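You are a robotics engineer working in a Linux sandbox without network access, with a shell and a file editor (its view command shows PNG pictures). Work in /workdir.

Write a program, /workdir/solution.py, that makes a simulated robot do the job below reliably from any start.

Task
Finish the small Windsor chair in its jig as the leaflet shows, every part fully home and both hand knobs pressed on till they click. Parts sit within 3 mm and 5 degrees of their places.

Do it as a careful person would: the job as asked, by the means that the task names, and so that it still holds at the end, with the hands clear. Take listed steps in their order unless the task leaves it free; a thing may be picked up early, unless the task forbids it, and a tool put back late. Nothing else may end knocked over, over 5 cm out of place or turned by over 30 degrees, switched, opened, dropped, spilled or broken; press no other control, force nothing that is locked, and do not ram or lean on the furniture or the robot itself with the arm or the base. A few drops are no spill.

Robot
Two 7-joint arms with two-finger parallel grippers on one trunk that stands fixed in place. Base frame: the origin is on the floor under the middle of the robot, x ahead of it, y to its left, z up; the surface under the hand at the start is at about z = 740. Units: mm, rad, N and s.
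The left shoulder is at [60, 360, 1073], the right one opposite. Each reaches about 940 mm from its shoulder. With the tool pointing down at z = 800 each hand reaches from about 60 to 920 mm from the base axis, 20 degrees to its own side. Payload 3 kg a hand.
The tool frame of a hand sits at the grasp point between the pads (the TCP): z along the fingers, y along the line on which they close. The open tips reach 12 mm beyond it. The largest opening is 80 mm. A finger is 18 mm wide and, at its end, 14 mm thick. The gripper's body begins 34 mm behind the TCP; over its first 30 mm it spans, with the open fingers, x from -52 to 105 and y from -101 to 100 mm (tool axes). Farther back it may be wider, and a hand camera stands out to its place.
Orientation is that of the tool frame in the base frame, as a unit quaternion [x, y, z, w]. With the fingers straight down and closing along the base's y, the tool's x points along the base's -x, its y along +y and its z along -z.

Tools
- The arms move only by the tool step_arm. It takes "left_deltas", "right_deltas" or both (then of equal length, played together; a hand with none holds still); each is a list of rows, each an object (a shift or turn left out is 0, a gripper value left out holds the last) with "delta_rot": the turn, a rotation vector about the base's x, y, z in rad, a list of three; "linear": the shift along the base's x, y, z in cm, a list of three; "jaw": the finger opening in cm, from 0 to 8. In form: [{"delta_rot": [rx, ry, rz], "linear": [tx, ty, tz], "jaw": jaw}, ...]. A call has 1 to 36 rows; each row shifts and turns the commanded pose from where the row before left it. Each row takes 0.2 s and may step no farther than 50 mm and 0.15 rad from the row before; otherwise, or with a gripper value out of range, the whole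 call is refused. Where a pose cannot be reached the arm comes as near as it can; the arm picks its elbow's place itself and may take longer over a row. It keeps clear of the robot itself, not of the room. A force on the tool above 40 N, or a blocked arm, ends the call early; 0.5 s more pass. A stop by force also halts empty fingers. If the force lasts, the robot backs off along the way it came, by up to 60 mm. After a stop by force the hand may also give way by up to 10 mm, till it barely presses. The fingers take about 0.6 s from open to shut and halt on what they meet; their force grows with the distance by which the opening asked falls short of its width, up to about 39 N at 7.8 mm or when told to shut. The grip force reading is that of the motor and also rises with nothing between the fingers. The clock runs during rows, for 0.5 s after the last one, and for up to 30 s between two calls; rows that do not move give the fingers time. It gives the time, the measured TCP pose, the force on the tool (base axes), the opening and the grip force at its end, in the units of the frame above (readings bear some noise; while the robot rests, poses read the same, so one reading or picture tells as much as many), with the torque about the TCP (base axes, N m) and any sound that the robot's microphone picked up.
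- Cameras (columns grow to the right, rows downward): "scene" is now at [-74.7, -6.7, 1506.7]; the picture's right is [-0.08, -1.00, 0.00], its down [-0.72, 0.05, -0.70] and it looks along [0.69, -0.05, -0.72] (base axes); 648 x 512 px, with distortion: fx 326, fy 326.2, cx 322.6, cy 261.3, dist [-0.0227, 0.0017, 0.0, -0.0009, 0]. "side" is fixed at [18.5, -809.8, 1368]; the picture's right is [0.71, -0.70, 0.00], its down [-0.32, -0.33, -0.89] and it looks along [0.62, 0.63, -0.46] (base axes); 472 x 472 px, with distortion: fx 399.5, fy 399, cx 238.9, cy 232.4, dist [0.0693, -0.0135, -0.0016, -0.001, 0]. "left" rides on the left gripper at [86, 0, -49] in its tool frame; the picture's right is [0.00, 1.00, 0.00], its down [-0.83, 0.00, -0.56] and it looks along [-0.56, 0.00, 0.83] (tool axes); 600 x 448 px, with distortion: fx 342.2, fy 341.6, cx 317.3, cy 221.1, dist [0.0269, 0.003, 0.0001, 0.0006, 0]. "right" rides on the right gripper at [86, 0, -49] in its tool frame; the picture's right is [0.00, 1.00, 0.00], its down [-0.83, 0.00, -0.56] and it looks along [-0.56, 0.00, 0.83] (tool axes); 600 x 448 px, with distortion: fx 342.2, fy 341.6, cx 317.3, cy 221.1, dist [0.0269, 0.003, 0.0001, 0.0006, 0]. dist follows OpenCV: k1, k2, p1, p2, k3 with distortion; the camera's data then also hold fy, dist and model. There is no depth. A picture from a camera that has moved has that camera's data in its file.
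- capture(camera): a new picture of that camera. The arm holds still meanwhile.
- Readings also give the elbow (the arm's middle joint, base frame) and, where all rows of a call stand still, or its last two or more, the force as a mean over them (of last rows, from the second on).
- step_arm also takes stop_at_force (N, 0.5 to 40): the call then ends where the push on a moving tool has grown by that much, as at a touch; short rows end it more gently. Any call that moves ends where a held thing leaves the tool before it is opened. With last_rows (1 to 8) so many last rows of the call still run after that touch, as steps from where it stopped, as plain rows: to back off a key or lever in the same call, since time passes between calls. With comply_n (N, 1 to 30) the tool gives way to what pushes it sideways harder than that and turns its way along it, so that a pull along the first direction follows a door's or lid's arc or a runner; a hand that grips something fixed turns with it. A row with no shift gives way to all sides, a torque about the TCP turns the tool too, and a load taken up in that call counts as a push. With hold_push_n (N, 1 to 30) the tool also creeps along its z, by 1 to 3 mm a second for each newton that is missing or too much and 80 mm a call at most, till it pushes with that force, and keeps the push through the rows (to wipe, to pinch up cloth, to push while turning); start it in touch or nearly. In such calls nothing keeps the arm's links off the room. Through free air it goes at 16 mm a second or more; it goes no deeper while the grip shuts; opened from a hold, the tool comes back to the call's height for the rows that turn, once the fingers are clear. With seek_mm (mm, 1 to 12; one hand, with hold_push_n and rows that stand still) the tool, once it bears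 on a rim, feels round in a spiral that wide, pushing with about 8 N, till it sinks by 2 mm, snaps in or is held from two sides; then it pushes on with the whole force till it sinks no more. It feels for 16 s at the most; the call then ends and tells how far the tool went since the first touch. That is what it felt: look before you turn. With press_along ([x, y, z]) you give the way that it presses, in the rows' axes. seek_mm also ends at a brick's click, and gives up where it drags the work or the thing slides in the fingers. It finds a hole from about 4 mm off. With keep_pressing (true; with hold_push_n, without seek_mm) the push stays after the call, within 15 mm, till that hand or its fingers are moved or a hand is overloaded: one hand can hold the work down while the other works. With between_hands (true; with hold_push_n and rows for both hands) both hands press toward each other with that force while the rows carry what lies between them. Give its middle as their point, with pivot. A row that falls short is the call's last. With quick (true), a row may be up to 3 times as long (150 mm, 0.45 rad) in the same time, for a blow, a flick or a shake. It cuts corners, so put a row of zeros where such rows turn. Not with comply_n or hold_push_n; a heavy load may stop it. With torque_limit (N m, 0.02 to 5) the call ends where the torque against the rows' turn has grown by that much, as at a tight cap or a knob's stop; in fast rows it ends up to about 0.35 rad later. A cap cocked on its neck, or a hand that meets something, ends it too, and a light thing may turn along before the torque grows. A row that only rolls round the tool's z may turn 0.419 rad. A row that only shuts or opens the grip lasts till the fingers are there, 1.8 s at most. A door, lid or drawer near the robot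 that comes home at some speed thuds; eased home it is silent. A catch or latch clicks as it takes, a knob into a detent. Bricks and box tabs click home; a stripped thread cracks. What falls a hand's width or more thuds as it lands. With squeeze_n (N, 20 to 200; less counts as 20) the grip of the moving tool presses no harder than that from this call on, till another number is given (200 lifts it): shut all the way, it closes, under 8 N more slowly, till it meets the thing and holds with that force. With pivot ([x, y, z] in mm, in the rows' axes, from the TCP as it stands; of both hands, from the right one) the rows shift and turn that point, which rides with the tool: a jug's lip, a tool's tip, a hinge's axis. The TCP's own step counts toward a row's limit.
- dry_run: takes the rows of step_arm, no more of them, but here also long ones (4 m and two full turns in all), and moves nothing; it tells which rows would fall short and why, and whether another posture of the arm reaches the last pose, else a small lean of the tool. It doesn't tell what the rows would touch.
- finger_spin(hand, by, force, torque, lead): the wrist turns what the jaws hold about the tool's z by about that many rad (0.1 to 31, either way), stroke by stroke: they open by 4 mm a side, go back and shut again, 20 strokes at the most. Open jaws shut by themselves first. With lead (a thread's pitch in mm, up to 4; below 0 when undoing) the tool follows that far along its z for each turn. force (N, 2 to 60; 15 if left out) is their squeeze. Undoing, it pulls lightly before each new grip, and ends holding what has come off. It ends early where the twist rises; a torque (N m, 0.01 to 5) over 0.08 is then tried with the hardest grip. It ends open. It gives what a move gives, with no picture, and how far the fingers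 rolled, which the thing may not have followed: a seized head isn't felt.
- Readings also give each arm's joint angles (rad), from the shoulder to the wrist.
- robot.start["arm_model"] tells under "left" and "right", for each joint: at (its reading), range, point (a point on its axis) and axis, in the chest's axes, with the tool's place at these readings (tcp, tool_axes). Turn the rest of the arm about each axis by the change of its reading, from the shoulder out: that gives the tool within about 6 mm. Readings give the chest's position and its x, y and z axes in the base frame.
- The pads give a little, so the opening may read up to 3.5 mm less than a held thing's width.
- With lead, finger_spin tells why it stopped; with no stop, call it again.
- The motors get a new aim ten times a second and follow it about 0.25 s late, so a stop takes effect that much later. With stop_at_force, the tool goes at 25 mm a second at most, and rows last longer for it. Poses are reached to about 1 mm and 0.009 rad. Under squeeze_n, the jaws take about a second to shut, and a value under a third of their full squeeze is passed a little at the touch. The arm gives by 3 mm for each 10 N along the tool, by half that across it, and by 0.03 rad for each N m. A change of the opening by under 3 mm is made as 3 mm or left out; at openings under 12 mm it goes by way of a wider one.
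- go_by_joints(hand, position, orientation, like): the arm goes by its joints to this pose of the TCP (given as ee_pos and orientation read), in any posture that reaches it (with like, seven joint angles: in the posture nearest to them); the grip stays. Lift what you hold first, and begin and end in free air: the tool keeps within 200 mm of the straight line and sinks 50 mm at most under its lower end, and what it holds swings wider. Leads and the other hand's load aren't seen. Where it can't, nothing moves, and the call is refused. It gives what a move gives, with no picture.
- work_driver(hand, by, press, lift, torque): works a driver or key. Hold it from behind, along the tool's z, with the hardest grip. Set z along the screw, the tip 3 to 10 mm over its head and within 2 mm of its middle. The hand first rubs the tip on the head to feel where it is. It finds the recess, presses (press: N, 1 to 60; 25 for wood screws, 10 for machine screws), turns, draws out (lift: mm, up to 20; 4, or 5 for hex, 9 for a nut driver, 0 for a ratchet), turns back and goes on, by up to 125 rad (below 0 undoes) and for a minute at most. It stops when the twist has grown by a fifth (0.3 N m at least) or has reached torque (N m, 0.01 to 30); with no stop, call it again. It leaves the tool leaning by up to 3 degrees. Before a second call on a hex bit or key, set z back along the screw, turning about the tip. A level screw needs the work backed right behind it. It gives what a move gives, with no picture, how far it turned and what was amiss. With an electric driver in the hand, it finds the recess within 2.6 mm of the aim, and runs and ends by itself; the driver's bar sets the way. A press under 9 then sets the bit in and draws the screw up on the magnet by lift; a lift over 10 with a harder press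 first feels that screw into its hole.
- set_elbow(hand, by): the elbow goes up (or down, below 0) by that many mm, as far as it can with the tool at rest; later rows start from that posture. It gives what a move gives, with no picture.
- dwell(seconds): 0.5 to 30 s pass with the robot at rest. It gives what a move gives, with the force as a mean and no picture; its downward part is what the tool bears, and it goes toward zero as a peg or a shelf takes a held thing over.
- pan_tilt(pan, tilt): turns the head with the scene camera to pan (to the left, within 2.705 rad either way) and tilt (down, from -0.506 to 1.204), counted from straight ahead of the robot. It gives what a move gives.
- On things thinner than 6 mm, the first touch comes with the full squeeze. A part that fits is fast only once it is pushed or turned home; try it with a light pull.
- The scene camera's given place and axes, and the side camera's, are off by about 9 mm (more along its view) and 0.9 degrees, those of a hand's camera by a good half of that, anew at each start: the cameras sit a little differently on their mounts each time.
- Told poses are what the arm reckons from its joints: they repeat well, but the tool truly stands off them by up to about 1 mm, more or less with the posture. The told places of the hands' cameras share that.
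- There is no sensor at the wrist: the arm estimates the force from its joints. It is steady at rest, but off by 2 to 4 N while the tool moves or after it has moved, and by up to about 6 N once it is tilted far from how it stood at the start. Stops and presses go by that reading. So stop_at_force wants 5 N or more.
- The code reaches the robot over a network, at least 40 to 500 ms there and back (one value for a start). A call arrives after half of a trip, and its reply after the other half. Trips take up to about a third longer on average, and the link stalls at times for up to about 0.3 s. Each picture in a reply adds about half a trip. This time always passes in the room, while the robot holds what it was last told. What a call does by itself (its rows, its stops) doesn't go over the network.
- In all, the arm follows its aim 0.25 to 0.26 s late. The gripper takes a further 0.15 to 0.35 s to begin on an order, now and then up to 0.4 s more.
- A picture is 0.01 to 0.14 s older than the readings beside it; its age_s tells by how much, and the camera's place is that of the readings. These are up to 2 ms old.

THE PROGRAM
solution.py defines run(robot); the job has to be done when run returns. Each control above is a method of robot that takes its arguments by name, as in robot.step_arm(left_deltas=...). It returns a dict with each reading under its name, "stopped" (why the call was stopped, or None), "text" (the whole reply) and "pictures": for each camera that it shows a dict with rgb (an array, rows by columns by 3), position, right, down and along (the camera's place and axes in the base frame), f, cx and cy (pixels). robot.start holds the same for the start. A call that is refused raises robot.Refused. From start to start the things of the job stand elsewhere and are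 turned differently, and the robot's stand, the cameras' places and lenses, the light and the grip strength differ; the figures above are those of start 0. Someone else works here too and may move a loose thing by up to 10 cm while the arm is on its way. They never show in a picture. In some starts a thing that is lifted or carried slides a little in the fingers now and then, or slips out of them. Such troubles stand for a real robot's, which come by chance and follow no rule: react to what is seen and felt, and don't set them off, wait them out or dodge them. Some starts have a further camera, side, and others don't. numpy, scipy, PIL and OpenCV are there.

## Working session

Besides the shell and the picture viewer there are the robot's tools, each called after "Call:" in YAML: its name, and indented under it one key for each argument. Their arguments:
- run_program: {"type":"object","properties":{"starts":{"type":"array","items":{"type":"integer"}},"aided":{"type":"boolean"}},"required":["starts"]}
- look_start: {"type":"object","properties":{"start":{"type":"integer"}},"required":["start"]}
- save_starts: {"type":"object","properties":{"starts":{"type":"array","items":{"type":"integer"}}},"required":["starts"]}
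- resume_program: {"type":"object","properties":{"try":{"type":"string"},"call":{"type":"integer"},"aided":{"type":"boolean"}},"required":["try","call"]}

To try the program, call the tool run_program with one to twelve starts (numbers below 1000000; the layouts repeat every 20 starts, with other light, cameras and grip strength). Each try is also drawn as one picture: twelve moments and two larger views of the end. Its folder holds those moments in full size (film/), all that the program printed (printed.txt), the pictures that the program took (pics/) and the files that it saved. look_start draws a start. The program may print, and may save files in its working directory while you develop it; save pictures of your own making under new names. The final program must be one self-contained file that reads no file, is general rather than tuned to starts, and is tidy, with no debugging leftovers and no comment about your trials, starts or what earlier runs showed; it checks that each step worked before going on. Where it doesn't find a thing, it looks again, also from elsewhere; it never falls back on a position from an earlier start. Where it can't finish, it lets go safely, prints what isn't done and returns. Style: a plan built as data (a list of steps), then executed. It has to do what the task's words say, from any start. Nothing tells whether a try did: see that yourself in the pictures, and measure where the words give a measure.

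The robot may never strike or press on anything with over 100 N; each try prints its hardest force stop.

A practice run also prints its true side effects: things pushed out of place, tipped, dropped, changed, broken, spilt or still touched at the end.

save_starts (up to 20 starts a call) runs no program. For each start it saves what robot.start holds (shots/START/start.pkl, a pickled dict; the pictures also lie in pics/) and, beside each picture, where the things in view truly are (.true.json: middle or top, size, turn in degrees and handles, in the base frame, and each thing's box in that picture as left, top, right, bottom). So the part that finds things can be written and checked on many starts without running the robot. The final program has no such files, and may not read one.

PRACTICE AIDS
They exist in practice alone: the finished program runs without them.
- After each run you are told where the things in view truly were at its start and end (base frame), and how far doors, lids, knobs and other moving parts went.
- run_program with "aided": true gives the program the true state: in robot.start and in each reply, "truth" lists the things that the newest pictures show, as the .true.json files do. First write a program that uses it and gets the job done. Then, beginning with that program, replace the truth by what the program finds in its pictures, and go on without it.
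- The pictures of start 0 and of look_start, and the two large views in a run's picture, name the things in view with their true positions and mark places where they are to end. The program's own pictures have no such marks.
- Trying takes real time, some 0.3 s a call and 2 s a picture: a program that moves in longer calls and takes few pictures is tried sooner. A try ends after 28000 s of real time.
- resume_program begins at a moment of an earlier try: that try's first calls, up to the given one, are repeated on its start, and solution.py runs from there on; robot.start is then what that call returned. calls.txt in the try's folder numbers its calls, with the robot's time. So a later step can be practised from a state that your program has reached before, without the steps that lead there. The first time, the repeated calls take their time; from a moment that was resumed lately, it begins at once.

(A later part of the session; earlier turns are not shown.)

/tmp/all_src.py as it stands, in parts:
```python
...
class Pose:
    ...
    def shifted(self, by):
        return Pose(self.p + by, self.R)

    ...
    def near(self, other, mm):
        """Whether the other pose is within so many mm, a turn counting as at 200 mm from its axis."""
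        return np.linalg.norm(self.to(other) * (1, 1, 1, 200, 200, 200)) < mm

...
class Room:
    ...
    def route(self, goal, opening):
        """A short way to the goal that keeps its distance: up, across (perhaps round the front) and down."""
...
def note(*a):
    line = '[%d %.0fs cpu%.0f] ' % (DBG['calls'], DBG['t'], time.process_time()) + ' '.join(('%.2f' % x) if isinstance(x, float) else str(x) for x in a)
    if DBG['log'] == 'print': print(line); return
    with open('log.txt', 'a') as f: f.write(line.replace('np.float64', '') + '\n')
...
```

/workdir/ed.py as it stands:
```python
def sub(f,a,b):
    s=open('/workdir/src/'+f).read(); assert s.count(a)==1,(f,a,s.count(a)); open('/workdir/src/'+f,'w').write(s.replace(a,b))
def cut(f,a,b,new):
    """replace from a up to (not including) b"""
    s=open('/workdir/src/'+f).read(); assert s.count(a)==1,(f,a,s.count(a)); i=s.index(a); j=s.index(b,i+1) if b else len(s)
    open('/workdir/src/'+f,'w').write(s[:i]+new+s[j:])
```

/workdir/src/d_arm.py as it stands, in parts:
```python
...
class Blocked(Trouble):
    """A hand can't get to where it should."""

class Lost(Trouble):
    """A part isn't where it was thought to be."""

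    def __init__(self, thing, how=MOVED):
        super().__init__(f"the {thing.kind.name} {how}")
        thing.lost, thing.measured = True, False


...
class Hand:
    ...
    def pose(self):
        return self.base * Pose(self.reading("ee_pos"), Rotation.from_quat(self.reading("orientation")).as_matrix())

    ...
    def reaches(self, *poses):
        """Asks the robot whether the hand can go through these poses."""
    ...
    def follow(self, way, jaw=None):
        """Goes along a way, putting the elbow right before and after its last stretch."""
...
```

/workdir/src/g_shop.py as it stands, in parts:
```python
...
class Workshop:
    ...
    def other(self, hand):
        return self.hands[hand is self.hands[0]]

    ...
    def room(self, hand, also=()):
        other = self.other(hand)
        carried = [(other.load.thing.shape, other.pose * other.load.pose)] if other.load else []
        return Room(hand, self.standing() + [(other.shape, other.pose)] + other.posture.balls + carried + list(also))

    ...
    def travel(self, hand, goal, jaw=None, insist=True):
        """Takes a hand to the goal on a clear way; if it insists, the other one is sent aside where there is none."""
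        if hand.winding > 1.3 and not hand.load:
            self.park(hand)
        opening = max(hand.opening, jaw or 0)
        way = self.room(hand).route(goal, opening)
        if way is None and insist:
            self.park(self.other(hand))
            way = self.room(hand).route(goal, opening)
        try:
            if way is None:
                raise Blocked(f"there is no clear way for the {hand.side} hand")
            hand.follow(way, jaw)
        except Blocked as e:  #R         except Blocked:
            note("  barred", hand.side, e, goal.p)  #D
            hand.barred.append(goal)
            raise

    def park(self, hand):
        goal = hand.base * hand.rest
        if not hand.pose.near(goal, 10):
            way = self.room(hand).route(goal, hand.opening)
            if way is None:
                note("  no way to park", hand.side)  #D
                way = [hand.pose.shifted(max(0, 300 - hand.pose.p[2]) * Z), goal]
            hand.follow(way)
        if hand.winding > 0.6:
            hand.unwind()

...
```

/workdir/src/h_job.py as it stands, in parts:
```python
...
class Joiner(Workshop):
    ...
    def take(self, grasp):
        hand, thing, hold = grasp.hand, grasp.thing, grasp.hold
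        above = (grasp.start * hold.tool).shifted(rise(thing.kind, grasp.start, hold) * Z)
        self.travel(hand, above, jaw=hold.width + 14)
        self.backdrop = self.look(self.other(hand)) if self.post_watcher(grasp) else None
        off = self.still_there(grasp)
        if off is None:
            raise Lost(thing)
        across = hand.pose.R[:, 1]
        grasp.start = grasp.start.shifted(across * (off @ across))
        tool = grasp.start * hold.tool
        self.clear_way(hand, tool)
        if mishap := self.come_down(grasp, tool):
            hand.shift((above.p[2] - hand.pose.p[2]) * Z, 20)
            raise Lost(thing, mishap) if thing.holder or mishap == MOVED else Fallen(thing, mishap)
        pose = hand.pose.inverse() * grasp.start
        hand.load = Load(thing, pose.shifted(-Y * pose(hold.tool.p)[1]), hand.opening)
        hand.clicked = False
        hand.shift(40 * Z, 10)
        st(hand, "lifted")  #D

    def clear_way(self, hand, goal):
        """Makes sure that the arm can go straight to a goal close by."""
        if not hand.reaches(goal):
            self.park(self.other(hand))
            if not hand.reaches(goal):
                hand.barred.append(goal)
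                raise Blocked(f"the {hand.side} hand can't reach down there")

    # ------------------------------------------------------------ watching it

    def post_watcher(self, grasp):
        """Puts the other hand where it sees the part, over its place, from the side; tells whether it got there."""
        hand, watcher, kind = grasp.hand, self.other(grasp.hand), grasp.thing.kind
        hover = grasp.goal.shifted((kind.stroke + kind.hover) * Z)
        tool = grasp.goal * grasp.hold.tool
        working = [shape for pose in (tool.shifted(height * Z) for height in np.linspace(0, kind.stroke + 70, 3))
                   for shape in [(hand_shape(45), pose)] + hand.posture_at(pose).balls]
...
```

```bash
cd /workdir && cat src/a_geom.py src/c_vision.py src/z_dbg.py
```

```text
"""Finishes the small Windsor chair in its jig, in the order that the leaflet shows."""
import copy
import heapq
from dataclasses import dataclass
from functools import cache, cached_property, partial
from itertools import islice, product

import cv2
import numpy as np
from scipy import fft, ndimage
from scipy.optimize import least_squares
from scipy.spatial import Delaunay, cKDTree
from scipy.spatial.transform import Rotation

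X, Y, Z = np.eye(3)


# ---------------------------------------------------------------- poses

def unit(v):
    v = np.asarray(v, float)
    return v / np.maximum(np.linalg.norm(v, axis=-1, keepdims=True), 1e-12)


def turn(rotvec):
    return Rotation.from_rotvec(rotvec).as_matrix()


def about(axis, degrees):
    return turn(np.asarray(axis, float) * np.radians(degrees))


def either_way(*amounts):
    return [0] + [sign * amount for amount in amounts for sign in (1, -1)]


def wrap(degrees):
    return (degrees + 180) % 360 - 180


def bearing(v):
    return float(np.degrees(np.arctan2(v[1], v[0])))


def angle_between(a, b):
    return float(np.degrees(np.arccos(np.clip(unit(a) @ unit(b), -1, 1))))


def swing(a, b):
    """The smallest turn that takes direction a to direction b."""
    axis = np.cross(a, b)
    return about(unit(axis) if np.linalg.norm(axis) > 1e-9 else X, angle_between(a, b))


class Pose:
    """A place p (mm) and axes R; pose(points) maps points out of that frame."""

    def __init__(self, p=(0, 0, 0), R=np.eye(3)):
        self.p, self.R = np.array(p, float), np.array(R, float)

    def __call__(self, points):
        return np.asarray(points, float) @ self.R.T + self.p

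    def __mul__(self, other):
        return Pose(self(other.p), self.R @ other.R)

    def inverse(self):
        return Pose(-self.p @ self.R, self.R.T)

    def local(self, points):
        return (np.asarray(points, float) - self.p) @ self.R

    def shifted(self, by):
        return Pose(self.p + by, self.R)

    def nudged(self, d):
        return Pose(self.p + d[:3], turn(d[3:]) @ self.R)

    def to(self, other):
        """Shift and rotation vector that lead to the other pose."""
        return np.r_[other.p - self.p, Rotation.from_matrix(other.R @ self.R.T).as_rotvec()]

    def near(self, other, mm):
        """Whether the other pose is within so many mm, a turn counting as at 200 mm from its axis."""
        return np.linalg.norm(self.to(other) * (1, 1, 1, 200, 200, 200)) < mm

    @property
    def yaw(self):
        return bearing(self.R[:, 0])

    @property
    def lean(self):
        return angle_between(self.R[:, 2], Z)


def level(x, y, z, yaw=0.0):
    return Pose((x, y, z), about(Z, yaw))


def hand_axes(azimuth, tilt=0.0):
    """Fingers down, then tipped toward the azimuth by tilt; the camera trails behind."""
    return about(Z, azimuth) @ about(Y, -tilt) @ np.diag([-1.0, 1.0, -1.0])


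# ---------------------------------------------------------------- shapes

class Solid:
    """A closed surface of stacked rings: bottom to top, each counter-clockwise."""

    def __init__(self, rings):
        v = self.rings = np.asarray(rings, float)
        beside = np.roll(v, -1, 1)
        self.quads = np.stack([v[:-1], beside[:-1], beside[1:], v[1:]], 2)
        self.normals = unit(np.cross(beside[1:] - v[:-1], v[1:] - beside[:-1]))
        self.middles = self.quads.mean(2)

    def contour(self, eye):
        """Ends of the edges between faces turned to and from the eye, with the face in front on their left."""
        front = ((eye - self.middles) * self.normals).sum(-1) > 0
        beside = np.roll(front, -1, 1)
        above = np.vstack([front[1:], front[-1:]])
        q = self.quads
        pairs = [q[front & ~beside][:, [1, 2]], q[~front & beside][:, [2, 1]],
                 q[front & ~above][:, [2, 3]], q[~front & above][:, [3, 2]]]
        return np.concatenate(pairs), q[front]

    def cloud(self, spacing=6.0):
        """Points spread over the surface."""
        points = []
        for a, b, c, d in self.quads.reshape(-1, 4, 3):
            nu = int(max(np.linalg.norm(b - a), np.linalg.norm(c - d)) / spacing) + 2
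            nv = int(max(np.linalg.norm(d - a), np.linalg.norm(c - b)) / spacing) + 2
            points.append(np.linspace(np.linspace(a, b, nu), np.linspace(d, c, nu), nv).reshape(-1, 3))
        points = np.concatenate(points)
        return points[np.unique(np.round(points / (0.6 * spacing)), axis=0, return_index=True)[1]]


def heading(degrees):
    a = np.radians(degrees)
    return np.stack([np.cos(a), np.sin(a), np.zeros_like(a)], -1)


def lathe(profile, at=(0, 0, 0), sides=24):
    """A turned part from (height, radius) pairs."""
    profile = [(profile[0][0], 0)] + list(profile) + [(profile[-1][0], 0)]
    ring = heading(np.arange(sides) * 360 / sides)
    return Solid([ring * r + h * Z + at for h, r in profile])


def rod(foot, top, radius):
    ring = radius * heading(np.arange(0.0, 360, 30))
    return Solid([0 * ring + foot, ring + foot, ring + top, 0 * ring + top])


def slab(profile, at=(0, 0, 0)):
    """A four-sided part from (height, half size in x, half size in y)."""
    profile = [(profile[0][0], 0, 0)] + list(profile) + [(profile[-1][0], 0, 0)]
    corners = np.array([[1, -1, 0], [1, 1, 0], [-1, 1, 0], [-1, -1, 0]])
    return Solid([corners * (a, b, 0) + h * Z + at for h, a, b in profile])


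def box(x, y, z):
    """A block that spans these ranges."""
    return slab([(h, (x[1] - x[0]) / 2, (y[1] - y[0]) / 2) for h in z], (np.mean(x), np.mean(y), 0))


def bow(span, arms, profile):
    """A rail bent round the seat's back, with straight arms and round ends, from (height, half width) pairs."""
    angles = np.linspace(-span, span, int(span / 2.5) + 1)
    line = list(BOW_CENTRE + BOW_RADIUS * heading(angles))
    if arms:
        line = [line[0] - arms * X] + line + [line[-1] - arms * X]
        angles = np.r_[-span, angles, span]
    cap = np.array([45, 90, 135])
    line = np.array(line + line[-1:] * 3 + line[::-1] + line[:1] * 3)
    out = heading(np.r_[angles, span + cap, angles[::-1] + 180, 180 - span + cap])
    profile = [(profile[0][0], 0)] + list(profile) + [(profile[-1][0], 0)]
    return Solid([line + out * w + h * Z for h, w in profile])


# ---------------------------------------------------------------- pictures

FAR = 1e6


class View:
    """A picture with its camera. base is the robot's frame; mount corrects the camera's told place."""

    def __init__(self, picture, base=Pose(), mount=Pose()):
        self.rgb = picture["rgb"].astype(np.float32)
        u, _, vt = np.linalg.svd(np.array([picture["right"], picture["down"], picture["along"]], float).T)
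        self.told = Pose(picture["position"], u @ vt)
        self.pose = base * self.told * mount
        self.focal = np.array([picture["f"], picture.get("fy", picture["f"])], float)
        self.centre = np.array([picture["cx"], picture["cy"]], float)
        self.dist = np.array(picture.get("dist", np.zeros(5)), float)
        self.depth = np.full(self.rgb.shape[:2], FAR, np.float32)

    def project(self, points, pose=None):
        q = (pose or self.pose).local(points)
        x, y = np.moveaxis(np.clip(q[..., :2] / np.maximum(q[..., 2:], 1e-3), -3, 3), -1, 0)
        r2 = np.minimum(x * x + y * y, 3)
        k1, k2, p1, p2, k3 = self.dist
        gain = 1 + r2 * (k1 + r2 * (k2 + r2 * k3))
        return self.centre + self.focal * np.stack([x * gain + 2 * p1 * x * y + p2 * (r2 + 2 * x * x),
                                                    y * gain + 2 * p2 * x * y + p1 * (r2 + 2 * y * y)], -1)

    def sample(self, image, pixels, smooth=cv2.INTER_LINEAR):
        pixels = np.asarray(pixels, np.float32)
        return cv2.remap(image, pixels[..., 0], pixels[..., 1], smooth, borderMode=cv2.BORDER_REPLICATE)

    def shows(self, points):
        """Which points lie in the picture with nothing known in front of them."""
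        pixels, depth = self.project(points), self.pose.local(points)[..., 2]
        height, width = self.depth.shape
        inside = ((pixels > 3) & (pixels < (width - 4, height - 4))).all(-1) & (depth > 20)
        u, v = np.moveaxis(np.where(inside[..., None], pixels, 0).round().astype(int), -1, 0)
        return inside & (depth < self.depth[v, u])

    def behind(self, things, rim=2, ahead=0.0):
        """This view without what lies behind the given (shape, pose) pairs, or up to so far ahead of them."""
        faces = np.concatenate([pose(s.contour(pose.local(self.pose.p))[1])
                                for shape, pose in things for s in shape.solids] + [np.zeros((0, 4, 3))])
        corners = self.pose.local(faces)
        order = [k for k in np.argsort(-corners[..., 2].mean(1)) if corners[k, :, 2].min() > 5]
        index = np.full(self.depth.shape, -1, np.int32)
        for k, face in zip(order, self.project(faces[order]).round().astype(np.int32)):
            cv2.fillConvexPoly(index, face, int(k))
        v, u = np.nonzero(index >= 0)
        rays = (np.c_[u, v] - self.centre) / self.focal
        rays = np.c_[rays / (1 + self.dist[0] * (rays ** 2).sum(1, keepdims=True)), np.ones(len(u))]
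        normals, k = np.cross(corners[:, 2] - corners[:, 0], corners[:, 3] - corners[:, 1]), index[v, u]
        reach = (normals * corners[:, 0]).sum(1)[k] / np.minimum((normals[k] * rays).sum(1), -1e-9)
        depth = np.full_like(self.depth, FAR)
        depth[v, u] = np.clip(reach, corners[..., 2].min(1)[k], corners[..., 2].max(1)[k]) - ahead
        view = copy.copy(self)
        view.depth = np.minimum(self.depth, cv2.erode(depth, np.ones((2 * rim + 1,) * 2, np.uint8)))
        return view

    def less(self, backdrop):
        """What has changed since an earlier picture from the same place."""
        gain = np.median((self.rgb + 1) / (backdrop.rgb + 1), axis=(0, 1))
        view = copy.copy(self)
        view.rgb = 50 * np.tanh(np.abs(self.rgb - gain * backdrop.rgb) / 40)
        return view

    def outline(self, shape, pose, spacing=2.0):
        """Points on the thing's silhouette (in its own frame) and the outward directions there (in the picture)."""
        contours = [s.contour(pose.local(self.pose.p)) for s in shape.solids]
        edges, faces = (np.concatenate(c) for c in zip(*contours))
        ends = self.project(pose(edges))
        along = ends[:, 1] - ends[:, 0]
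        reached = np.r_[0, np.cumsum(np.linalg.norm(along, axis=1))]
        marks = np.interp(np.arange(spacing / 2, reached[-1], max(spacing, reached[-1] / 600)),
                          reached, np.arange(len(reached)))
        index, share = marks.astype(int), (marks % 1)[:, None]
        points = edges[index, 0] * (1 - share) + edges[index, 1] * share
        normals = unit(along[index]) @ np.array([[0, 1], [-1, 0]])
        pixels = self.project(pose(points))
        keep = self.shows(pose(points))
        if keep.any():
            corner = pixels[keep].min(0) - 4
            mask = np.zeros((3 * (pixels[keep].max(0) + 4 - corner)).astype(int)[::-1], np.uint8)
            for face in (3 * (self.project(pose(faces)) - corner)).round().astype(np.int32):
                cv2.fillConvexPoly(mask, face, 1)
            u, v = (3 * (pixels[keep] + 1.2 * normals[keep] - corner)).round().astype(int).T
            keep[keep] = mask[v, u] == 0
        return points[keep], normals[keep]

    def edges(self, shape, pose, reach):
        """Seeks the thing's edge across its silhouette: points, directions, pixels found and their weights."""
        points, normals = self.outline(shape, pose)
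        if len(points) == 0:
            return points, normals, normals, np.zeros(0)
        pixels = self.project(pose(points))
        steps = np.arange(-reach - 2, reach + 2.01, 0.25)
        across = pixels[:, None] + steps[:, None] * normals[:, None]
        aside = normals[:, None] @ np.array([[0, 0.8], [-0.8, 0]])
        colours = sum(self.sample(self.rgb, across + k * aside, cv2.INTER_CUBIC) for k in (-1, 0, 1)) / 3
        fall = -4 * ndimage.gaussian_filter1d(colours, 2.5, axis=1, order=1, mode="nearest")
        strength = np.linalg.norm(fall, axis=2) if reach < 1.6 or shape.tint is None else fall @ unit(shape.tint)
        peaks = (strength >= np.roll(strength, 1, 1)) & (strength > np.roll(strength, -1, 1))
        score = np.where(peaks & (np.abs(steps) <= reach), strength, 0) * np.exp(-0.5 * (steps / reach) ** 2)
        rows, best = np.arange(len(points)), score.argmax(1)
        weight = np.where(score[rows, best] > 0, np.clip((strength[rows, best] - 1.5) / 5, 0, 1), 0)
        # The lens blurs light, not pixel values, so the edge lies where the light falls off fastest.
        steepness = np.linalg.norm(fall * np.abs(colours) ** 1.2, axis=2)
        best = np.clip(np.where(np.abs(steps - steps[best, None]) < 0.8, steepness, -1).argmax(1), 1, len(steps) - 2)
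        a, b, c = (steepness[rows, best + k] for k in (-1, 0, 1))
        offset = steps[best] + 0.125 * np.clip((c - a) / np.maximum(2 * b - a - c, 1e-6), -1, 1)
        return points, normals, pixels + offset[:, None] * normals, weight


FLAT = (30, 30, 0.01, 1e-5, 1e-5, 0.5)
FREE = (30, 30, 30, 0.5, 0.5, 0.5)


def misfit(view, pose, edges):
    points, normals, found, weight = edges
    return ((view.project(pose(points)) - found) * normals).sum(1) * np.sqrt(weight)


def fit(shape, pose, views, freedom=FLAT, reach=6.0, frame=None):
    """Moves a shape onto its edges in the views. Gives its pose and the share of its silhouette that is confirmed.

    freedom says how far it may be off: mm along, then rad about, the axes of the frame."""
    frame = frame or Pose(pose.p)
    inside, d = frame.inverse() * pose, np.zeros(6)

    def moved(q):
        return frame * Pose().nudged(q * freedom) * inside

    for r in [r for r in (reach, reach * 0.7, reach * 0.45) if r > 2] + [2, 2, 1.5, 1.2]:
        found = [(v, v.edges(shape, moved(d), r)) for v in views]
        if sum(e[3].sum() for _, e in found) < 5:
            return pose, 0.0

        def errors(q):
            at = moved(q)
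            return np.concatenate([misfit(v, at, e) for v, e in found])

        jacobian = np.stack([errors(d + 1e-4 * k) for k in np.eye(6)], 1) / 1e-4 - errors(d)[:, None] / 1e-4
        for _ in range(4):
            e0 = errors(d)
            weighted = jacobian.T / (1 + (e0 / (0.25 * r)) ** 2) / r ** 2
            d = d - np.linalg.solve(weighted @ jacobian + np.eye(6), weighted @ e0 + d)
    return moved(d), support(shape, moved(d), views)


def likeliest(shape, guesses, views):
    """Of (penalty, pose) guesses that differ little from the first, the pose whose silhouette lies best on edges."""
    penalties, poses = zip(*guesses)
    scores = -len(views) * np.array(penalties, float)
    for view in views:
        points, normals = view.outline(shape, poses[0])
        if len(points) > 5:
            blur = max(0.8, 0.6 * view.focal[0] / np.linalg.norm(poses[0](points) - view.pose.p, axis=1).mean())
            pixels = view.project(np.array([pose(points) for pose in poses]))
            fall = sum(normals[:, k, None] * view.sample(ndimage.gaussian_filter(view.rgb, (blur, blur, 0), order), pixels)
                       for k, order in enumerate([(0, 1, 0), (1, 0, 0)]))
            strength = blur * np.linalg.norm(fall, axis=2)
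            scores += (strength / (strength + 5)).sum(1) / max(len(points), 30)
    return poses[scores.argmax()]


def support(shape, pose, views):
    """The share of a thing's silhouette that lies on edges in the views."""
    hits = []
    for view in views:
        points, normals, found, weight = view.edges(shape, pose, 1.5)
        hits.append(weight * (np.abs(((view.project(pose(points)) - found) * normals).sum(1)) < 0.9))
    hits = np.concatenate(hits)
    return float(hits.sum() / max(len(hits), 15))


def search(stencil, views, area, yaws, cell=2.5, count=1):
    """Where a thing's level outlines best match the views: a list of (score, pose), the best first.

    stencil holds (polygon, tint) pairs, area is (x from, x to, y from, y to)."""
    xs, ys = np.arange(area[0], area[1], cell), np.arange(area[2], area[3], cell)
    layers = {}
    for polygon, tint in stencil:
        closed = np.vstack([polygon, polygon[:1]]) if len(polygon) > 2 else np.asarray(polygon, float)
        reached = np.r_[0, np.cumsum(np.linalg.norm(np.diff(closed, axis=0), axis=1))]
        marks = np.interp(np.linspace(0, reached[-1], int(reached[-1] / 1.5) + 1, endpoint=False),
                          reached, np.arange(len(reached)))
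        index = marks.astype(int)
        along = closed[index + 1] - closed[index]
        layers.setdefault((round(float(closed[0, 2]), 1), tint), []).append(
            np.hstack([closed[index] + along * (marks % 1)[:, None], np.cross(unit(along), Z)]))
    layers = {key: np.concatenate(value) for key, value in layers.items()}
    radius = int(max(np.linalg.norm(v[:, :2], axis=1).max() for v in layers.values()) / cell) + 2
    size = [cv2.getOptimalDFTSize(len(a) + 2 * radius) for a in (ys, xs)]
    grid = np.stack(np.meshgrid(area[0] + cell * (np.arange(size[1]) - radius),
                                area[2] + cell * (np.arange(size[0]) - radius)), -1)
    fields = {key: fft.rfft2(slopes(views, grid, *key)) for key in layers}
    total = sum(len(v) for v in layers.values())
    best, best_yaw = np.full((len(ys), len(xs)), -1.0), np.zeros((len(ys), len(xs)))
    for yaw in yaws:
        spectrum = 0
        for key, marks in layers.items():
            column, row, _ = (np.round(marks[:, :3] @ about(Z, yaw).T / cell).astype(int) + radius).T
            kernel = np.zeros((2, *size), np.float32)
            for k, weights in enumerate((marks[:, 3:] @ about(Z, yaw).T).T[:2]):
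                np.add.at(kernel[k], (row, column), weights / total)
            spectrum = spectrum + (fields[key] * np.conj(fft.rfft2(kernel))).sum(0)
        score = fft.irfft2(spectrum, size)[:len(ys), :len(xs)]
        best_yaw[score > best] = yaw
        best = np.maximum(best, score)
    found = []
    for _ in range(count):
        row, column = np.unravel_index(best.argmax(), best.shape)
        found.append((float(best[row, column]), level(xs[column], ys[row], 0, best_yaw[row, column])))
        best[np.hypot(xs - xs[column], ys[:, None] - ys[row]) < 15] = -1
    return found


def slopes(views, grid, height, tint):
    """The direction in which a tint falls off, over a level grid, as a mean of the views that show each place."""
    points = np.dstack([grid, np.full(grid.shape[:2], height)])
    total, seen = 0, 0
    for view in views:
        pixels = view.project(points)
        image = cv2.GaussianBlur(np.sqrt(view.rgb) @ np.float32(unit(tint)), (0, 0), 0.7)
        flat = cv2.GaussianBlur(view.sample(image, pixels), (0, 0), 0.7)
        fall = -np.array(np.gradient(flat)[::-1])
        shown = view.shows(points)
        total = total + shown * fall / (np.hypot(*fall) + 0.12)
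        seen = seen + shown
    return (total / np.maximum(seen, min(len(views), 1.5))).astype(np.float32)


import pickle, time, os
np.set_printoptions(suppress=True, linewidth=200, precision=2)
DBG = dict(calls=0, t=0.0, pics=0, log=None, quiet=False)
def ps(p): return '%s yaw %.1f lean %s' % (np.round(p.p, 1), p.yaw, np.round(np.degrees(p.R[:2, 2]), 1))
def note(*a):
    line = '[%d %.0fs cpu%.0f] ' % (DBG['calls'], DBG['t'], time.process_time()) + ' '.join(('%.2f' % x) if isinstance(x, float) else str(x) for x in a)
    if DBG['log'] == 'print': print(line); return
    with open('log.txt', 'a') as f: f.write(line.replace('np.float64', '') + '\n')
def counted(h, control, r):
    DBG['calls'] += 1; DBG['t'] = r.get('t', DBG['t'])
    if control == 'capture': return
    if control in ('dry_run', 'set_elbow'): return
    extra = [l for l in r['text'].split('\n') if l.strip() and not l.startswith(('t:', 'left_', 'right_', 'chest', 'head', 'left joints', 'right joints', 'truth'))]
    if extra or r.get('stopped'): note('  !', h.side, control, h.pose.p, 'F', h.force, 'open', h.opening, str(extra).replace('the force on the tool changed by as much as was asked; the commanded pose now lies on the row\'s line, as far along as the tool got','FORCE')[:330])
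def short(h, path, r):
    if 'fall short' not in r['text']: return
    import re
    k = int(re.search(r'row (\d+)', r['text']).group(1)); o = DBG['shop'].other(h)
    room = Room(h, [(o.shape, o.pose)] + o.posture.balls)
    note('  dry', h.side, r['text'][r['text'].index('('):][:70], 'of', len(path) - 1, 'gap', round(room.gap(path[k], h.opening)), round(room.gap(path[k - 1], h.opening)), 'strain', float(h.strain(path[k])), path[k].p, h.reading('joint angles'))
def st(h, tag=''): note(tag, h.side, h.pose.p, 'F', h.force, 'T', h.reading('wrist_torque'), 'open', h.opening)
def pk(p): return (p.p, p.R)
def keep(v, h, tag=''):
    d = dict(v.__dict__, rgb=cv2.imencode('.png', v.rgb.astype(np.uint8))[1], pose=pk(v.pose), told=pk(v.told), depth=cv2.imencode('.png', np.minimum(v.depth, 65000).astype(np.uint16))[1], hand=pk(h.pose), opening=h.opening, side=h.side)
    v.tag = 'p%03d' % DBG['calls']
    pickle.dump(d, open(v.tag + '.pkl', 'wb')); return v
def case(what, thing, hand, expected, views, backdrop, pose):
    pickle.dump(dict(what=what, kind=sname(thing), tool=pk(hand.pose), expected=pk(expected), pose=pk(pose), backdrop=backdrop.tag if len(views) > 2 else None,
                     views=[(v.tag, pk(v.pose), cv2.imencode('.png', np.minimum(v.depth, 65000).astype(np.uint16))[1]) for v in views[:2]]), open('case%03d.pkl' % DBG['calls'], 'wb'))
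def truth(h, name):
    return [(np.round(h.base(t['centre']), 1).tolist(), t['yaw'], t['tilt']) for t in h.readings.get('truth', []) if name in t['name']]
SHAPES = dict(SEAT=SEAT, JIG=JIG, RACK=RACK, BLOCK=BLOCK, REST=REST, LEAFLET=LEAFLET, OTHER_KIT=OTHER_KIT, UNEXPLORED=UNEXPLORED)
KINDS = dict(WEDGE=WEDGE, LONG=LONG, SHORT=SHORT, POST=POST, RAIL=RAIL, KNOB=KNOB, CREST=CREST)
SHAPES.update({k: v.shape for k, v in KINDS.items()})
def sname(t): return [k for k, v in SHAPES.items() if v is t.shape][0]
def save_state(shop, tag=None):
    s = dict(calls=DBG['calls'], tag=tag, readings={k: v for k, v in shop.hands[0].readings.items() if k not in ('pictures', 'arm_model')}, hands=[(pk(h.base), pk(h.mount)) for h in shop.hands],
             things=[(sname(t), pk(t.pose), shop.things.index(t.holder) if t.holder in shop.things else None, t.home) for t in shop.things], measured=[t.measured for t in shop.things], flags=[(t.lost, t.fallen, t.upturned) for t in shop.things], top=shop.top and shop.top.points[np.unique(shop.top.convex_hull)], worker=[getattr(shop, 'worker', None) is h for h in shop.hands])
    pickle.dump(s, open('state%03d.pkl' % DBG['calls'], 'wb')); note('STATE', tag)
def load_state(shop, f):
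    s = pickle.load(open(f, 'rb')); DBG['calls'] = s['calls']
    rd = shop.hands[0].readings; rd.setdefault('arm_model', pickle.load(open('/workdir/shots/0/start.pkl', 'rb'))['arm_model'])
    for k, v in s['readings'].items(): rd.setdefault(k, v)
    for h, (b, m) in zip(shop.hands, s['hands']): h.base, h.mount = Pose(*b), Pose(*m)
    shop.things = [Thing(SHAPES[n], Pose(*p), KINDS.get(n), None, home) for n, p, _, home in s['things']]
    for t, (_, _, k, _) in zip(shop.things, s['things']): t.holder = None if k is None else shop.things[k]
    for t, m in zip(shop.things, s.get('measured', [])): t.measured = m
    for t, m in zip(shop.things, s.get('flags', [])): t.lost, t.fallen, t.upturned = m
    shop.top = Delaunay(s['top']) if s.get('top') is not None else Delaunay(np.concatenate([p(sh.points)[::5, :2] for sh, p in shop.standing()]))
    for h, w in zip(shop.hands, s.get('worker', [0, 1])):
        if w: shop.worker = h
    return s
```

```bash
cd /workdir && cat ed.py stats.py res.sh xr.py hook.py x8.py; ls runs | tail -32 | tr '\n' ' '; grep -n "meet the other\|RETRY\|dry" runs/024_start203/log.txt | cut -c1-220 | head -30
```

```text
def sub(f,a,b):
    s=open('/workdir/src/'+f).read(); assert s.count(a)==1,(f,a,s.count(a)); open('/workdir/src/'+f,'w').write(s.replace(a,b))
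def cut(f,a,b,new):
    """replace from a up to (not including) b"""
    s=open('/workdir/src/'+f).read(); assert s.count(a)==1,(f,a,s.count(a)); i=s.index(a); j=s.index(b,i+1) if b else len(s)
    open('/workdir/src/'+f,'w').write(s[:i]+new+s[j:])
import re,glob,sys,collections,numpy as np
S=collections.defaultdict(lambda:collections.defaultdict(list))
for f in sorted(glob.glob(f'runs/{sys.argv[1]}_*/log.txt')):
    kind=None; st=f.split('/')[1]
    for l in open(f):
        m=re.search(r'== (\D+) \d',l)
        if m: kind=m.group(1); S[kind]['n'].append(1); name=l.split('== ')[1][:22]
        if not kind: continue
        if 'in hand' in l:
            sh=float(l.split('in hand ')[1].split()[0]); mv=np.array(re.search(r'moved \[([^\]]*)\]',l).group(1).split(),float)
            S[kind]['share'].append(sh); S[kind]['mv'].append(mv)
            if sh<0.5 or abs(mv[2])>2 or np.abs(mv[:2]).max()>2.5 or np.abs(mv[3:]).max()>2: print(st,name,l[:6],sh,mv)
        if 'lowered' in l: S[kind]['low'].append(float(l.split('lowered ')[1].split()[0]))
        if 'pushed' in l: S[kind]['push'].append(float(l.split('} ')[1].split()[0]))
        if 'seek_mm' in l and 'pushed' in l: print(st,name,l.strip()[:100])
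        if '] set' in l:
            S[kind]['set'].append(float(l.split('set ')[1].split()[0])); S[kind]['off'].append(np.array(re.search(r'off \[([^\]]*)\]',l).group(1).split(),float))
np.set_printoptions(suppress=True,linewidth=200,precision=2)
q=lambda a: np.percentile(a,[0,10,50,90,100]) if len(a) else None
for k,d in S.items():
    print(k,len(d['n']),'share',q(d['share']),'low',q(d['low']),'push',q(d['push']),'\n   set',q(d['set']),'offz',q([o[2] for o in d['off']]),'offxy',q([np.hypot(*o[:2]) for o in d['off']]))
#!/bin/bash
# res.sh <run dir> <steps done> : builds a solution that resumes from that state; prints the call number
n=$(grep "STATE $2\$" runs/$1/log.txt | tail -1 | sed 's/\[\([0-9]*\) .*/\1/')
f=$(printf "/workdir/runs/$1/state%03d.pkl" $n)
cat > /tmp/xr.py <<F
import traceback
def run(robot):
    shop=DBG['shop']=Joiner(robot); load_state(shop,'$f')
    try:
        for k,step in list(enumerate(PLAN))[$2:${3:-99}]:
            shop.do(step); save_state(shop,k+1)
    except Exception as e:
        print('TROUBLE',step.name,e); note('TROUBLE',traceback.format_exc()[-600:])
F
./mk.sh /tmp/xr.py; echo call $n
import traceback
def run(robot):
    shop=DBG['shop']=Joiner(robot); load_state(shop,'/workdir/runs/022_start130/state688.pkl')
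    t=shop.loose(CREST)[0]; t.lost=t.fallen=True; t.measured=False; t.pose=Pose(t.pose.p-(70,0,0))
    try:
        shop.do(PLAN[-1]); shop.withdraw(); print('DONE')
    except Exception as e:
        print('TROUBLE',e); note('TROUBLE',traceback.format_exc()[-900:]); save_state(shop,99)
import traceback
_play=Hand.play; DROP=dict(on=False,rng=None,left=0)
def play(self,rows,**o):
    if self.load and DROP['on'] and not o and len(rows)>2:
        k=DROP['left']; DROP['left']-=len(rows)
        if k<len(rows)-1:
            DROP['on']=False; rows=[dict(r) for r in rows[:k+3]]; rows[k]['jaw']=(self.opening+12)/10
            self.call('step_arm',**{self.side+'_deltas':rows+[{'jaw':0}]}); note('DROPPED',self.load.thing.kind.name,self.pose.p)
            return _play(self,[{}])
    return _play(self,rows,**o)
Hand.play=play
def doom(robot):
    if DROP['rng'] is None: DROP['rng']=np.random.default_rng(int(abs(robot.start['pictures']['scene']['rgb'].astype(int).sum())))
    DROP['on']=True; DROP['left']=int(DROP['rng'].integers(2,24))
import traceback
_play=Hand.play; DROP=dict(on=False,rng=None,left=0)
def play(self,rows,**o):
    if self.load and DROP['on'] and not o and len(rows)>2:
        k=DROP['left']; DROP['left']-=len(rows)
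        if k<len(rows)-1:
            DROP['on']=False; rows=[dict(r) for r in rows[:k+3]]; rows[k]['jaw']=(self.opening+12)/10
            self.call('step_arm',**{self.side+'_deltas':rows+[{'jaw':0}]}); note('DROPPED',self.load.thing.kind.name,self.pose.p)
            return _play(self,[{}])
    return _play(self,rows,**o)
Hand.play=play
def doom(robot):
    if DROP['rng'] is None: DROP['rng']=np.random.default_rng(int(abs(robot.start['pictures']['scene']['rgb'].astype(int).sum())))
    DROP['on']=True; DROP['left']=int(DROP['rng'].integers(2,24))
def run(robot):
    shop=DBG['shop']=Joiner(robot)
    shop.survey(); save_state(shop,0)
    for k in (0,1,4,9,13,6):
        step=PLAN[k]; doom(robot)
        try:
            shop.do(step); print('OK',step.name,'(no drop)'*DROP['on']); save_state(shop,k+1)
        except Exception as e:
            print('FAIL',step.name,e); note('TROUBLE',traceback.format_exc()[-500:]); save_state(shop,99)
            DROP['on']=False; shop.withdraw()
            shop.things=[t for t in shop.things if not (t.fallen and not t.home)]
    shop.withdraw()
019_start109 019_start112 019_start113 019_start114 019_start115 019_start116 019_start117 019_start118 019_start119 020_start119 021_start117 022_start120 022_start121 022_start122 022_start123 022_start124 022_start125 022_start126 022_start127 022_start130 022_start131 022_start138 022_start139 023_start130 024_start200 024_start201 024_start202 024_start203 024_start204 024_start205 024_start206 024_start207 28:[110 133s cpu23]   dry right (row 3: the arm would meet the other arm; short by 4.0 mm and 0.0 rad; of 13 gap 100 100 strain 0.19 [-128.31  260.37   59.02] [ 1.23  0.95 -0.15  1.29  0.16  0.91  0.78]
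29:[111 133s cpu23]   dry right (row 3: the arm would meet the other arm; short by 4.0 mm and 0.0 rad; of 14 gap 100 100 strain 0.19 [-128.31  260.37   59.02] [ 1.23  0.95 -0.15  1.29  0.16  0.91  0.78]
30:[112 133s cpu23]   dry right (row 3: the arm would meet the other arm; short by 4.0 mm and 0.0 rad; of 15 gap 100 100 strain 0.19 [-128.31  260.37   59.02] [ 1.23  0.95 -0.15  1.29  0.16  0.91  0.78]
31:[113 133s cpu24]   dry right (row 3: the arm would meet the other arm; short by 4.0 mm and 0.0 rad; of 12 gap 100 100 strain 0.19 [-128.31  260.37   59.02] [ 1.23  0.95 -0.15  1.29  0.16  0.91  0.78]
33:[115 141s cpu25] RETRY wedge 1 of 4 there is no clear way for the right hand
50:[150 191s cpu30] RETRY wedge 1 of 4 the wedge slipped out of the fingers
140:[293 387s cpu61]   dry left (row 12: joint 5, 6 at its end (1 is at the shoulder); short by 33.0 m of 12 gap 33 56 strain 0.00 [42.25 36.   44.65] [-1.92 -0.24  2.12  2.77  2.56  0.09 -2.06]
141:[294 387s cpu61]   dry left (row 10: joint 5, 6 at its end (1 is at the shoulder); short by 12.0 m of 12 gap 52 100 strain 0.00 [18.56 73.81 60.86] [-1.92 -0.24  2.12  2.77  2.56  0.09 -2.06]
142:[295 387s cpu61]   dry left (row 11: joint 5, 6 at its end (1 is at the shoulder); short by 11.0 m of 13 gap 48 82 strain 0.00 [17.29 69.04 60.86] [-1.92 -0.24  2.12  2.77  2.56  0.09 -2.06]
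143:[296 387s cpu61]   dry left (row 11: joint 5, 6 at its end (1 is at the shoulder); short by 12.0 m of 13 gap 58 100 strain 0.00 [20.41 74.91 60.86] [-1.92 -0.24  2.12  2.77  2.56  0.09 -2.06]
144:[297 387s cpu61]   dry left (row 12: joint 5, 6 at its end (1 is at the shoulder); short by 11.0 m of 14 gap 41 64 strain 0.00 [13.13 61.21 60.86] [-1.92 -0.24  2.12  2.77  2.56  0.09 -2.06]
145:[300 394s cpu64]   dry left (row 12: joint 5, 6 at its end (1 is at the shoulder); short by 33.0 m of 12 gap 100 100 strain 0.00 [42.25 36.   44.65] [-1.92 -0.25  2.12  2.77  2.56  0.09 -2.06]
146:[301 394s cpu64]   dry left (row 10: joint 5, 6 at its end (1 is at the shoulder); short by 12.0 m of 12 gap 100 100 strain 0.00 [18.57 73.8  60.66] [-1.92 -0.25  2.12  2.77  2.56  0.09 -2.06]
147:[302 394s cpu64]   dry left (row 11: joint 5, 6 at its end (1 is at the shoulder); short by 11.0 m of 13 gap 100 100 strain 0.00 [17.29 69.03 60.66] [-1.92 -0.25  2.12  2.77  2.56  0.09 -2.06]
148:[303 394s cpu64]   dry left (row 11: joint 5, 6 at its end (1 is at the shoulder); short by 12.0 m of 13 gap 100 100 strain 0.00 [20.41 74.9  60.66] [-1.92 -0.25  2.12  2.77  2.56  0.09 -2.06]
149:[304 394s cpu64]   dry left (row 12: joint 5, 6 at its end (1 is at the shoulder); short by 11.0 m of 14 gap 100 100 strain 0.00 [13.13 61.2  60.66] [-1.92 -0.25  2.12  2.77  2.56  0.09 -2.06]
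151:[304 394s cpu64] RETRY wedge 2 of 4 there is no clear way for the left hand
165:[331 456s cpu67] RETRY wedge 2 of 4 the wedge slipped out of the fingers
275:[486 671s cpu98] RETRY long spindle 1 of 5 the long spindle slipped out of the fingers
315:[527 732s cpu113] RETRY short spindle 1 of 4 the short spindle slipped out of the fingers
368:[595 824s cpu124] RETRY long spindle 3 of 5 the long spindle slipped out of the fingers
```

```bash
cd /workdir && cp -r src src_024 && cat > t.py <<'E'
from ed import *
# parking
cut('g_shop.py','    def park(self, hand):','        if hand.winding > 0.6:','''    def park(self, hand, insist=True):
        """Takes a hand to its place of rest; if it insists, the other one goes first where it is in the way."""
        goal = hand.base * hand.rest
        if not hand.pose.near(goal, 10):
            way = self.room(hand).route(goal, hand.opening)
            if way is None and insist:
                self.park(self.other(hand), insist=False)
                way = self.room(hand).route(goal, hand.opening)
            if way is None:
                note("  no way to park", hand.side)  #D
                way = [hand.pose.shifted(max(0, 300 - hand.pose.p[2]) * Z), goal]
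            hand.follow(way)
''')
sub('g_shop.py','if hand.winding > 1.3 and not hand.load:','if hand.winding > (1.8 if hand.load else 1.3):')
sub('g_shop.py','''        if way is None and insist:
            self.park(self.other(hand))
            way = self.room(hand).route(goal, opening)''','''        if way is None and insist:
            self.park(self.other(hand), insist=False)
            way = self.room(hand).route(goal, opening)''')
cut('h_job.py','    def clear_way(self, hand, goal):','    # ------------------------------------------------------------ watching','''    def clear_way(self, hand, *poses):
        """Makes sure that the arm can go straight through poses close by."""
        if not hand.reaches(*poses):
            self.park(self.other(hand), insist=False)
            if not hand.reaches(*poses):
                hand.barred.append(poses[0])
                raise Blocked(f"the {hand.side} hand can't reach down there")

''')
sub('h_job.py','self.clear_way(hand, tool)\n','self.clear_way(hand, tool, tool.shifted(170 * Z))\n')
# bumps
sub('d_arm.py','''class Lost(Trouble):''','''class Bumped(Trouble):
    """A hand has met something on its way."""


class Lost(Trouble):''')
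E
python t.py; grep -n "stopped\|  ! " runs/024_start200/log.txt | grep -v FORCE | cut -c1-330 | head -12; grep -h "  ! " runs/02[24]_*/log.txt | grep -v FORCE | sed 's/.*open [0-9.]* //' | sed 's/[-0-9.]\+/N/g' | cut -c1-150 | sort | uniq -c | sort -rn | head -20
```

```text
98:[222 275s cpu48]   ! right step_arm [ 109.37 -603.39   13.31] F [-0.3  0.6 -1.7] open 80.00 ['stops so far: 1, the hardest at 40 N', 'stopped in row 12 (right hand): the force on the tool passed its limit at 40 N (the readings are from after the stop); the commanded pose is now the measured one']
99:[222 275s cpu48]   barred right the right hand didn't arrive: stopped in row 12 (right hand): the force on the tool passed its limit at 40 N (the readings are from after the stop); the commanded pose is now the measured one [ 112.61 -605.65  -46.25]
100:[224 277s cpu48]   ! right step_arm [ 115.27 -606.79   10.01] F [-1.5  1.4 -0.3] open 80.00 ['stops so far: 2, the hardest at 40 N', 'stopped in row 3 (right hand): the force on the tool passed its limit at 40 N (the readings are from after the stop); the commanded pose is now the measured one']
101:[224 277s cpu48]   barred right the right hand didn't arrive: stopped in row 3 (right hand): the force on the tool passed its limit at 40 N (the readings are from after the stop); the commanded pose is now the measured one [ 116.3  -620.17  -46.06]
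102:[226 279s cpu48]   ! right step_arm [ 106.07 -604.39   40.81] F [-3.8  4.6 -0.8] open 80.00 ['stops so far: 3, the hardest at 61 N', 'stopped in row 6 (right hand): the force on the tool passed its limit at 61 N (the readings are from after the stop); the commanded pose is now the measured one']
103:[226 279s cpu48]   barred right the right hand didn't arrive: stopped in row 6 (right hand): the force on the tool passed its limit at 61 N (the readings are from after the stop); the commanded pose is now the measured one [ 107.84 -613.05  -46.25]
104:[228 281s cpu48]   ! right step_arm [  68.5  -569.07   37.22] F [ 0.1 -0.6 -0.1] open 80.00 ['stops so far: 3, the hardest at 61 N']
105:[231 283s cpu48]   ! right step_arm [  81.08 -588.48   41.82] F [-7.2   2.81 -0.9 ] open 80.00 ['stops so far: 4, the hardest at 61 N', 'stopped in row 7 (right hand): the force on the tool passed its limit at 50 N (the readings are from after the stop); the commanded pose is now the measured one']
106:[231 283s cpu48]   barred right the right hand didn't arrive: stopped in row 7 (right hand): the force on the tool passed its limit at 50 N (the readings are from after the stop); the commanded pose is now the measured one [ 108.8  -617.51  -46.25]
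107:[233 285s cpu49]   ! right step_arm [  51.87 -610.25   36.52] F [ 0.1  0.3 -0.4] open 80.00 ['stops so far: 4, the hardest at 61 N']
111:[236 288s cpu49]   ! right step_arm [  68.8  -567.17   35.02] F [-0.5 -0.5 -0.9] open 80.00 ['stops so far: 4, the hardest at 61 N']
112:[239 291s cpu50]   ! right step_arm [  51.07 -609.75   34.42] F [-0.4  0.7 -2.2] open 80.00 ['stops so far: 4, the hardest at 61 N']
    179 ['stops so far: N, the hardest at N N']
     22 ['heard: snap']
     16 ['heard: thud']
      8 ['right hand out of reach, approached as far as the arm can: row N (row N: the arm would meet the other arm; short by N mm and N rad)']
      4 ['stops so far: N, the hardest at N N', 'stopped in row N (right hand): the force on the tool passed its limit at N N (the readings are from after the
      3 ['heard: thud, thud']
      1 ['the right tool went since the first touch: [N, N, N]', 'stopped in row N (right hand): it sank and bears again, or is held from two sides; the comma
      1 ['the left tool went since the first touch: [N, N, N]']
      1 ['the left tool went since the first touch: [N, N, N]', 'stopped in row N (left hand): it sank and bears again, or is held from two sides; the command
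      1 ['heard: thud, thud', 'stops so far: N, the hardest at N N']
      1 ['heard: thud', 'stops so far: N, the hardest at N N']
      1 ['heard: thud', 'stopped in row N (right hand): the held thing left the tool; the commanded pose is now the measured one']
```

```bash
cd /workdir && ls runs/024_start200 | grep -v "pkl" | head; ls runs/024_start200/film | head -14; sed -n 1,14p runs/024_start200/log.txt | cut -c1-200; cat dev.py | head -70
```

```text
calls.txt
film
film.png
log.txt
pics
printed.txt
solution.py
00_0s.png
01_35s.png
02_69s.png
03_106s.png
04_151s.png
05_214s.png
06_305s.png
07_425s.png
08_581s.png
09_679s.png
10_799s.png
11_888s.png
[3 4s cpu1] seat 0.59 [ 625.  -112.5    0. ] yaw 0.0 lean [0. 0.]
[27 27s cpu2]   elbow left 74.65 [-0.02  0.41  0.63  1.91  0.06  0.65 -0.89] [ 7.79 18.03 -6.48]
[28 28s cpu2]   elbow left 56.06 [ 0.25  0.36  0.34  1.91  0.25  0.67 -1.01] [ 3.49  9.17 -2.66]
[32 30s cpu3] calibrated [ 612.3 -100.   875.6] yaw -0.1 lean [-0. -0.] [-2.18 -3.73 -6.84 -0.01  0.   -0.  ]
[47 48s cpu3]   elbow left 48.90 [ 0.08 -0.52 -0.26  2.36 -0.13  1.29 -0.11] [-1.63 10.21 -0.36]
[48 49s cpu3]   elbow left 48.54 [ 0.08 -0.52 -0.26  2.36 -0.13  1.29 -0.11] [-1.63 10.21 -0.36]
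[75 72s cpu5] calibrated [612.  -99.4 873.6] yaw 0.0 lean [-0.  0.] [-5.06  2.99  2.43  0.    0.   -0.  ]
[89 88s cpu7] seek [(0.81, [68, -276, -128], 79), (0.56, [79, -274, -128], 122), (0.51, [55, -266, -127], 20)]
[89 88s cpu7] arm rail 0.81
[89 88s cpu9] seek [(0.82, [-244, -70, -135], 10), (0.56, [-244, -64, -135], -12), (0.53, [-241, -77, -135], 38)]
[89 88s cpu9] crest rail 0.82
[89 88s cpu11] seek [(0.83, [-123, 215, -135], -32), (0.68, [-131, 201, -135], -32), (0.66, [-114, 229, -135], -32)]
[89 88s cpu12] wedge 0.82 [-122.9  214.6 -135. ] yaw 148.3 lean [ 0. -0.]
[89 88s cpu13] seek [(0.56, [104, 281, -135], 27), (0.35, [118, 287, -135], 27), (0.33, [92, 275, -135], 27)]
import pickle,glob,sys,time,os
_src=''.join(open(f).read() for f in sorted(glob.glob('/workdir/src/[a-z]_*.py')))
open('/tmp/all_src.py','w').write(_src)
exec(compile(_src,'/tmp/all_src.py','exec'))
np.set_printoptions(suppress=True,linewidth=200,precision=2)
def ld(f):
    r=pickle.load(open(f,'rb')); return list(r['pictures'].values())[0] if 'pictures' in r else r
DBG['log']='print'
def ps_(p): return '%s yaw %.2f z-axis %s'%(np.round(p.p,2),p.yaw,np.round(np.degrees(p.R[:2,2]),2))
def overlay(v,items,s=4,pad=15):
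    px=[v.project(p(sh.points)) for sh,p in items]; px=np.concatenate(px); H,W=v.rgb.shape[:2]
    a=np.clip(px.min(0)-pad,0,[W-9,H-9]).astype(int); b=np.clip(px.max(0)+pad,a+8,[W,H]).astype(int)
    im=cv2.resize(np.clip(v.rgb[a[1]:b[1],a[0]:b[0],::-1],0,255).astype(np.uint8),None,fx=s,fy=s,interpolation=cv2.INTER_CUBIC)
    for sh,p in items:
        P,n,f,w=v.edges(sh,p,1.5)
        for q,ww,g in zip(v.project(p(P)),w,f):
            cv2.circle(im,tuple(np.round(((q-a+.5)*s-.5)*8).astype(int).tolist()),8,(0,255,0) if ww>.5 and np.linalg.norm(q-g)<.9 else (0,0,255),-1,cv2.LINE_AA,3)
    return im[::-1,::-1]
def sheet(ims,out,width=1600):
    rows=[[]]
    for i in ims:
        i=i[:,:width]
        if rows[-1] and sum(j.shape[1] for j in rows[-1])+i.shape[1]>width: rows.append([])
        rows[-1].append(i)
    R=[]
    for r in rows:
        h=max(i.shape[0] for i in r); x=np.hstack([np.pad(i,((0,h-i.shape[0]),(0,0),(0,0))) for i in r]); R.append(x)
    w=max(x.shape[1] for x in R)
    cv2.imwrite(out,np.vstack([np.pad(x,((0,0),(0,w-x.shape[1]),(0,0))) for x in R]))
def lv(f):
    d=pickle.load(open(f,'rb')); v=View.__new__(View); v.__dict__.update(d); v.rgb=(cv2.imdecode(v.rgb,-1) if v.rgb.ndim<3 else v.rgb).astype(np.float32); v.pose=Pose(*d['pose']); v.told=Pose(*d['told'])
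    if 'hidden' in d: v.depth=np.where(d['hidden']>0,50,FAR).astype(np.float32)
    else: v.depth=cv2.imdecode(v.depth,-1).astype(np.float32); v.hand=Pose(*v.hand)
    return v
def ortho(v,z,area,res):
    P=np.stack(np.broadcast_arrays(np.arange(area[1],area[0],-res)[:,None],np.arange(area[3],area[2],-res)[None],z),-1)
    uv=v.project(P); return (v.sample(v.rgb,uv)*v.shows(P)[...,None]).astype(np.uint8)[:,:,::-1].copy()

class FakeRobot:
    start={}
def shop_at(f):
    sh=Workshop(FakeRobot()); load_state(sh,f); return sh
def rgb(v): return v.rgb.astype(np.uint8)[::-1,::-1,::-1]
def cost(shape,pose,views):
    e=[]
    for v in views:
        E=v.edges(shape,pose,1.5); r=((v.project(pose(E[0]))-E[2])*E[1]).sum(1); e.append(np.minimum(r*r,1)*E[3]+(1-E[3]))
    return np.concatenate(e).mean()
def tune(make,p0,pose,views,step,freedom=FLAT):
    p=np.array(p0,float)
    for it in range(3):
        for k in range(len(p)):
            c=[]
            for d in (-2,-1,0,1,2):
                q=p.copy(); q[k]+=d*step[k]/(1+it); sh=make(*q); po,_=fit(sh,pose,views,freedom,reach=3); c.append((cost(sh,po,views),d,q,po))
            _,_,p,pose=min(c,key=lambda c:c[:2])
    return p,round(float(cost(make(*p),pose,views)),2),ps(pose)
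import re
def events(run,pat):
    """(dir, step name, call, line) of log lines"""
    for f in sorted(glob.glob(f'runs/{run}/log.txt')):
        name=None
        for l in open(f):
            m=re.search(r'== (.*?) (left|right) ',l)
            if m: name=m.group(1)
            if re.search(pat,l) and l[0]=='[': yield os.path.dirname(f),name,int(l[1:].split()[0]),l
HOMES={s.name:s for s in PLAN}
def upright(v,at,w,z0,z1,res=0.1):
    d=unit((at-v.pose.p)*(1,1,0)); r=np.cross(d,Z)
    P=at+np.arange(-w,w,res)[None,:,None]*r+np.arange(z1,z0,-res)[:,None,None]*Z
```

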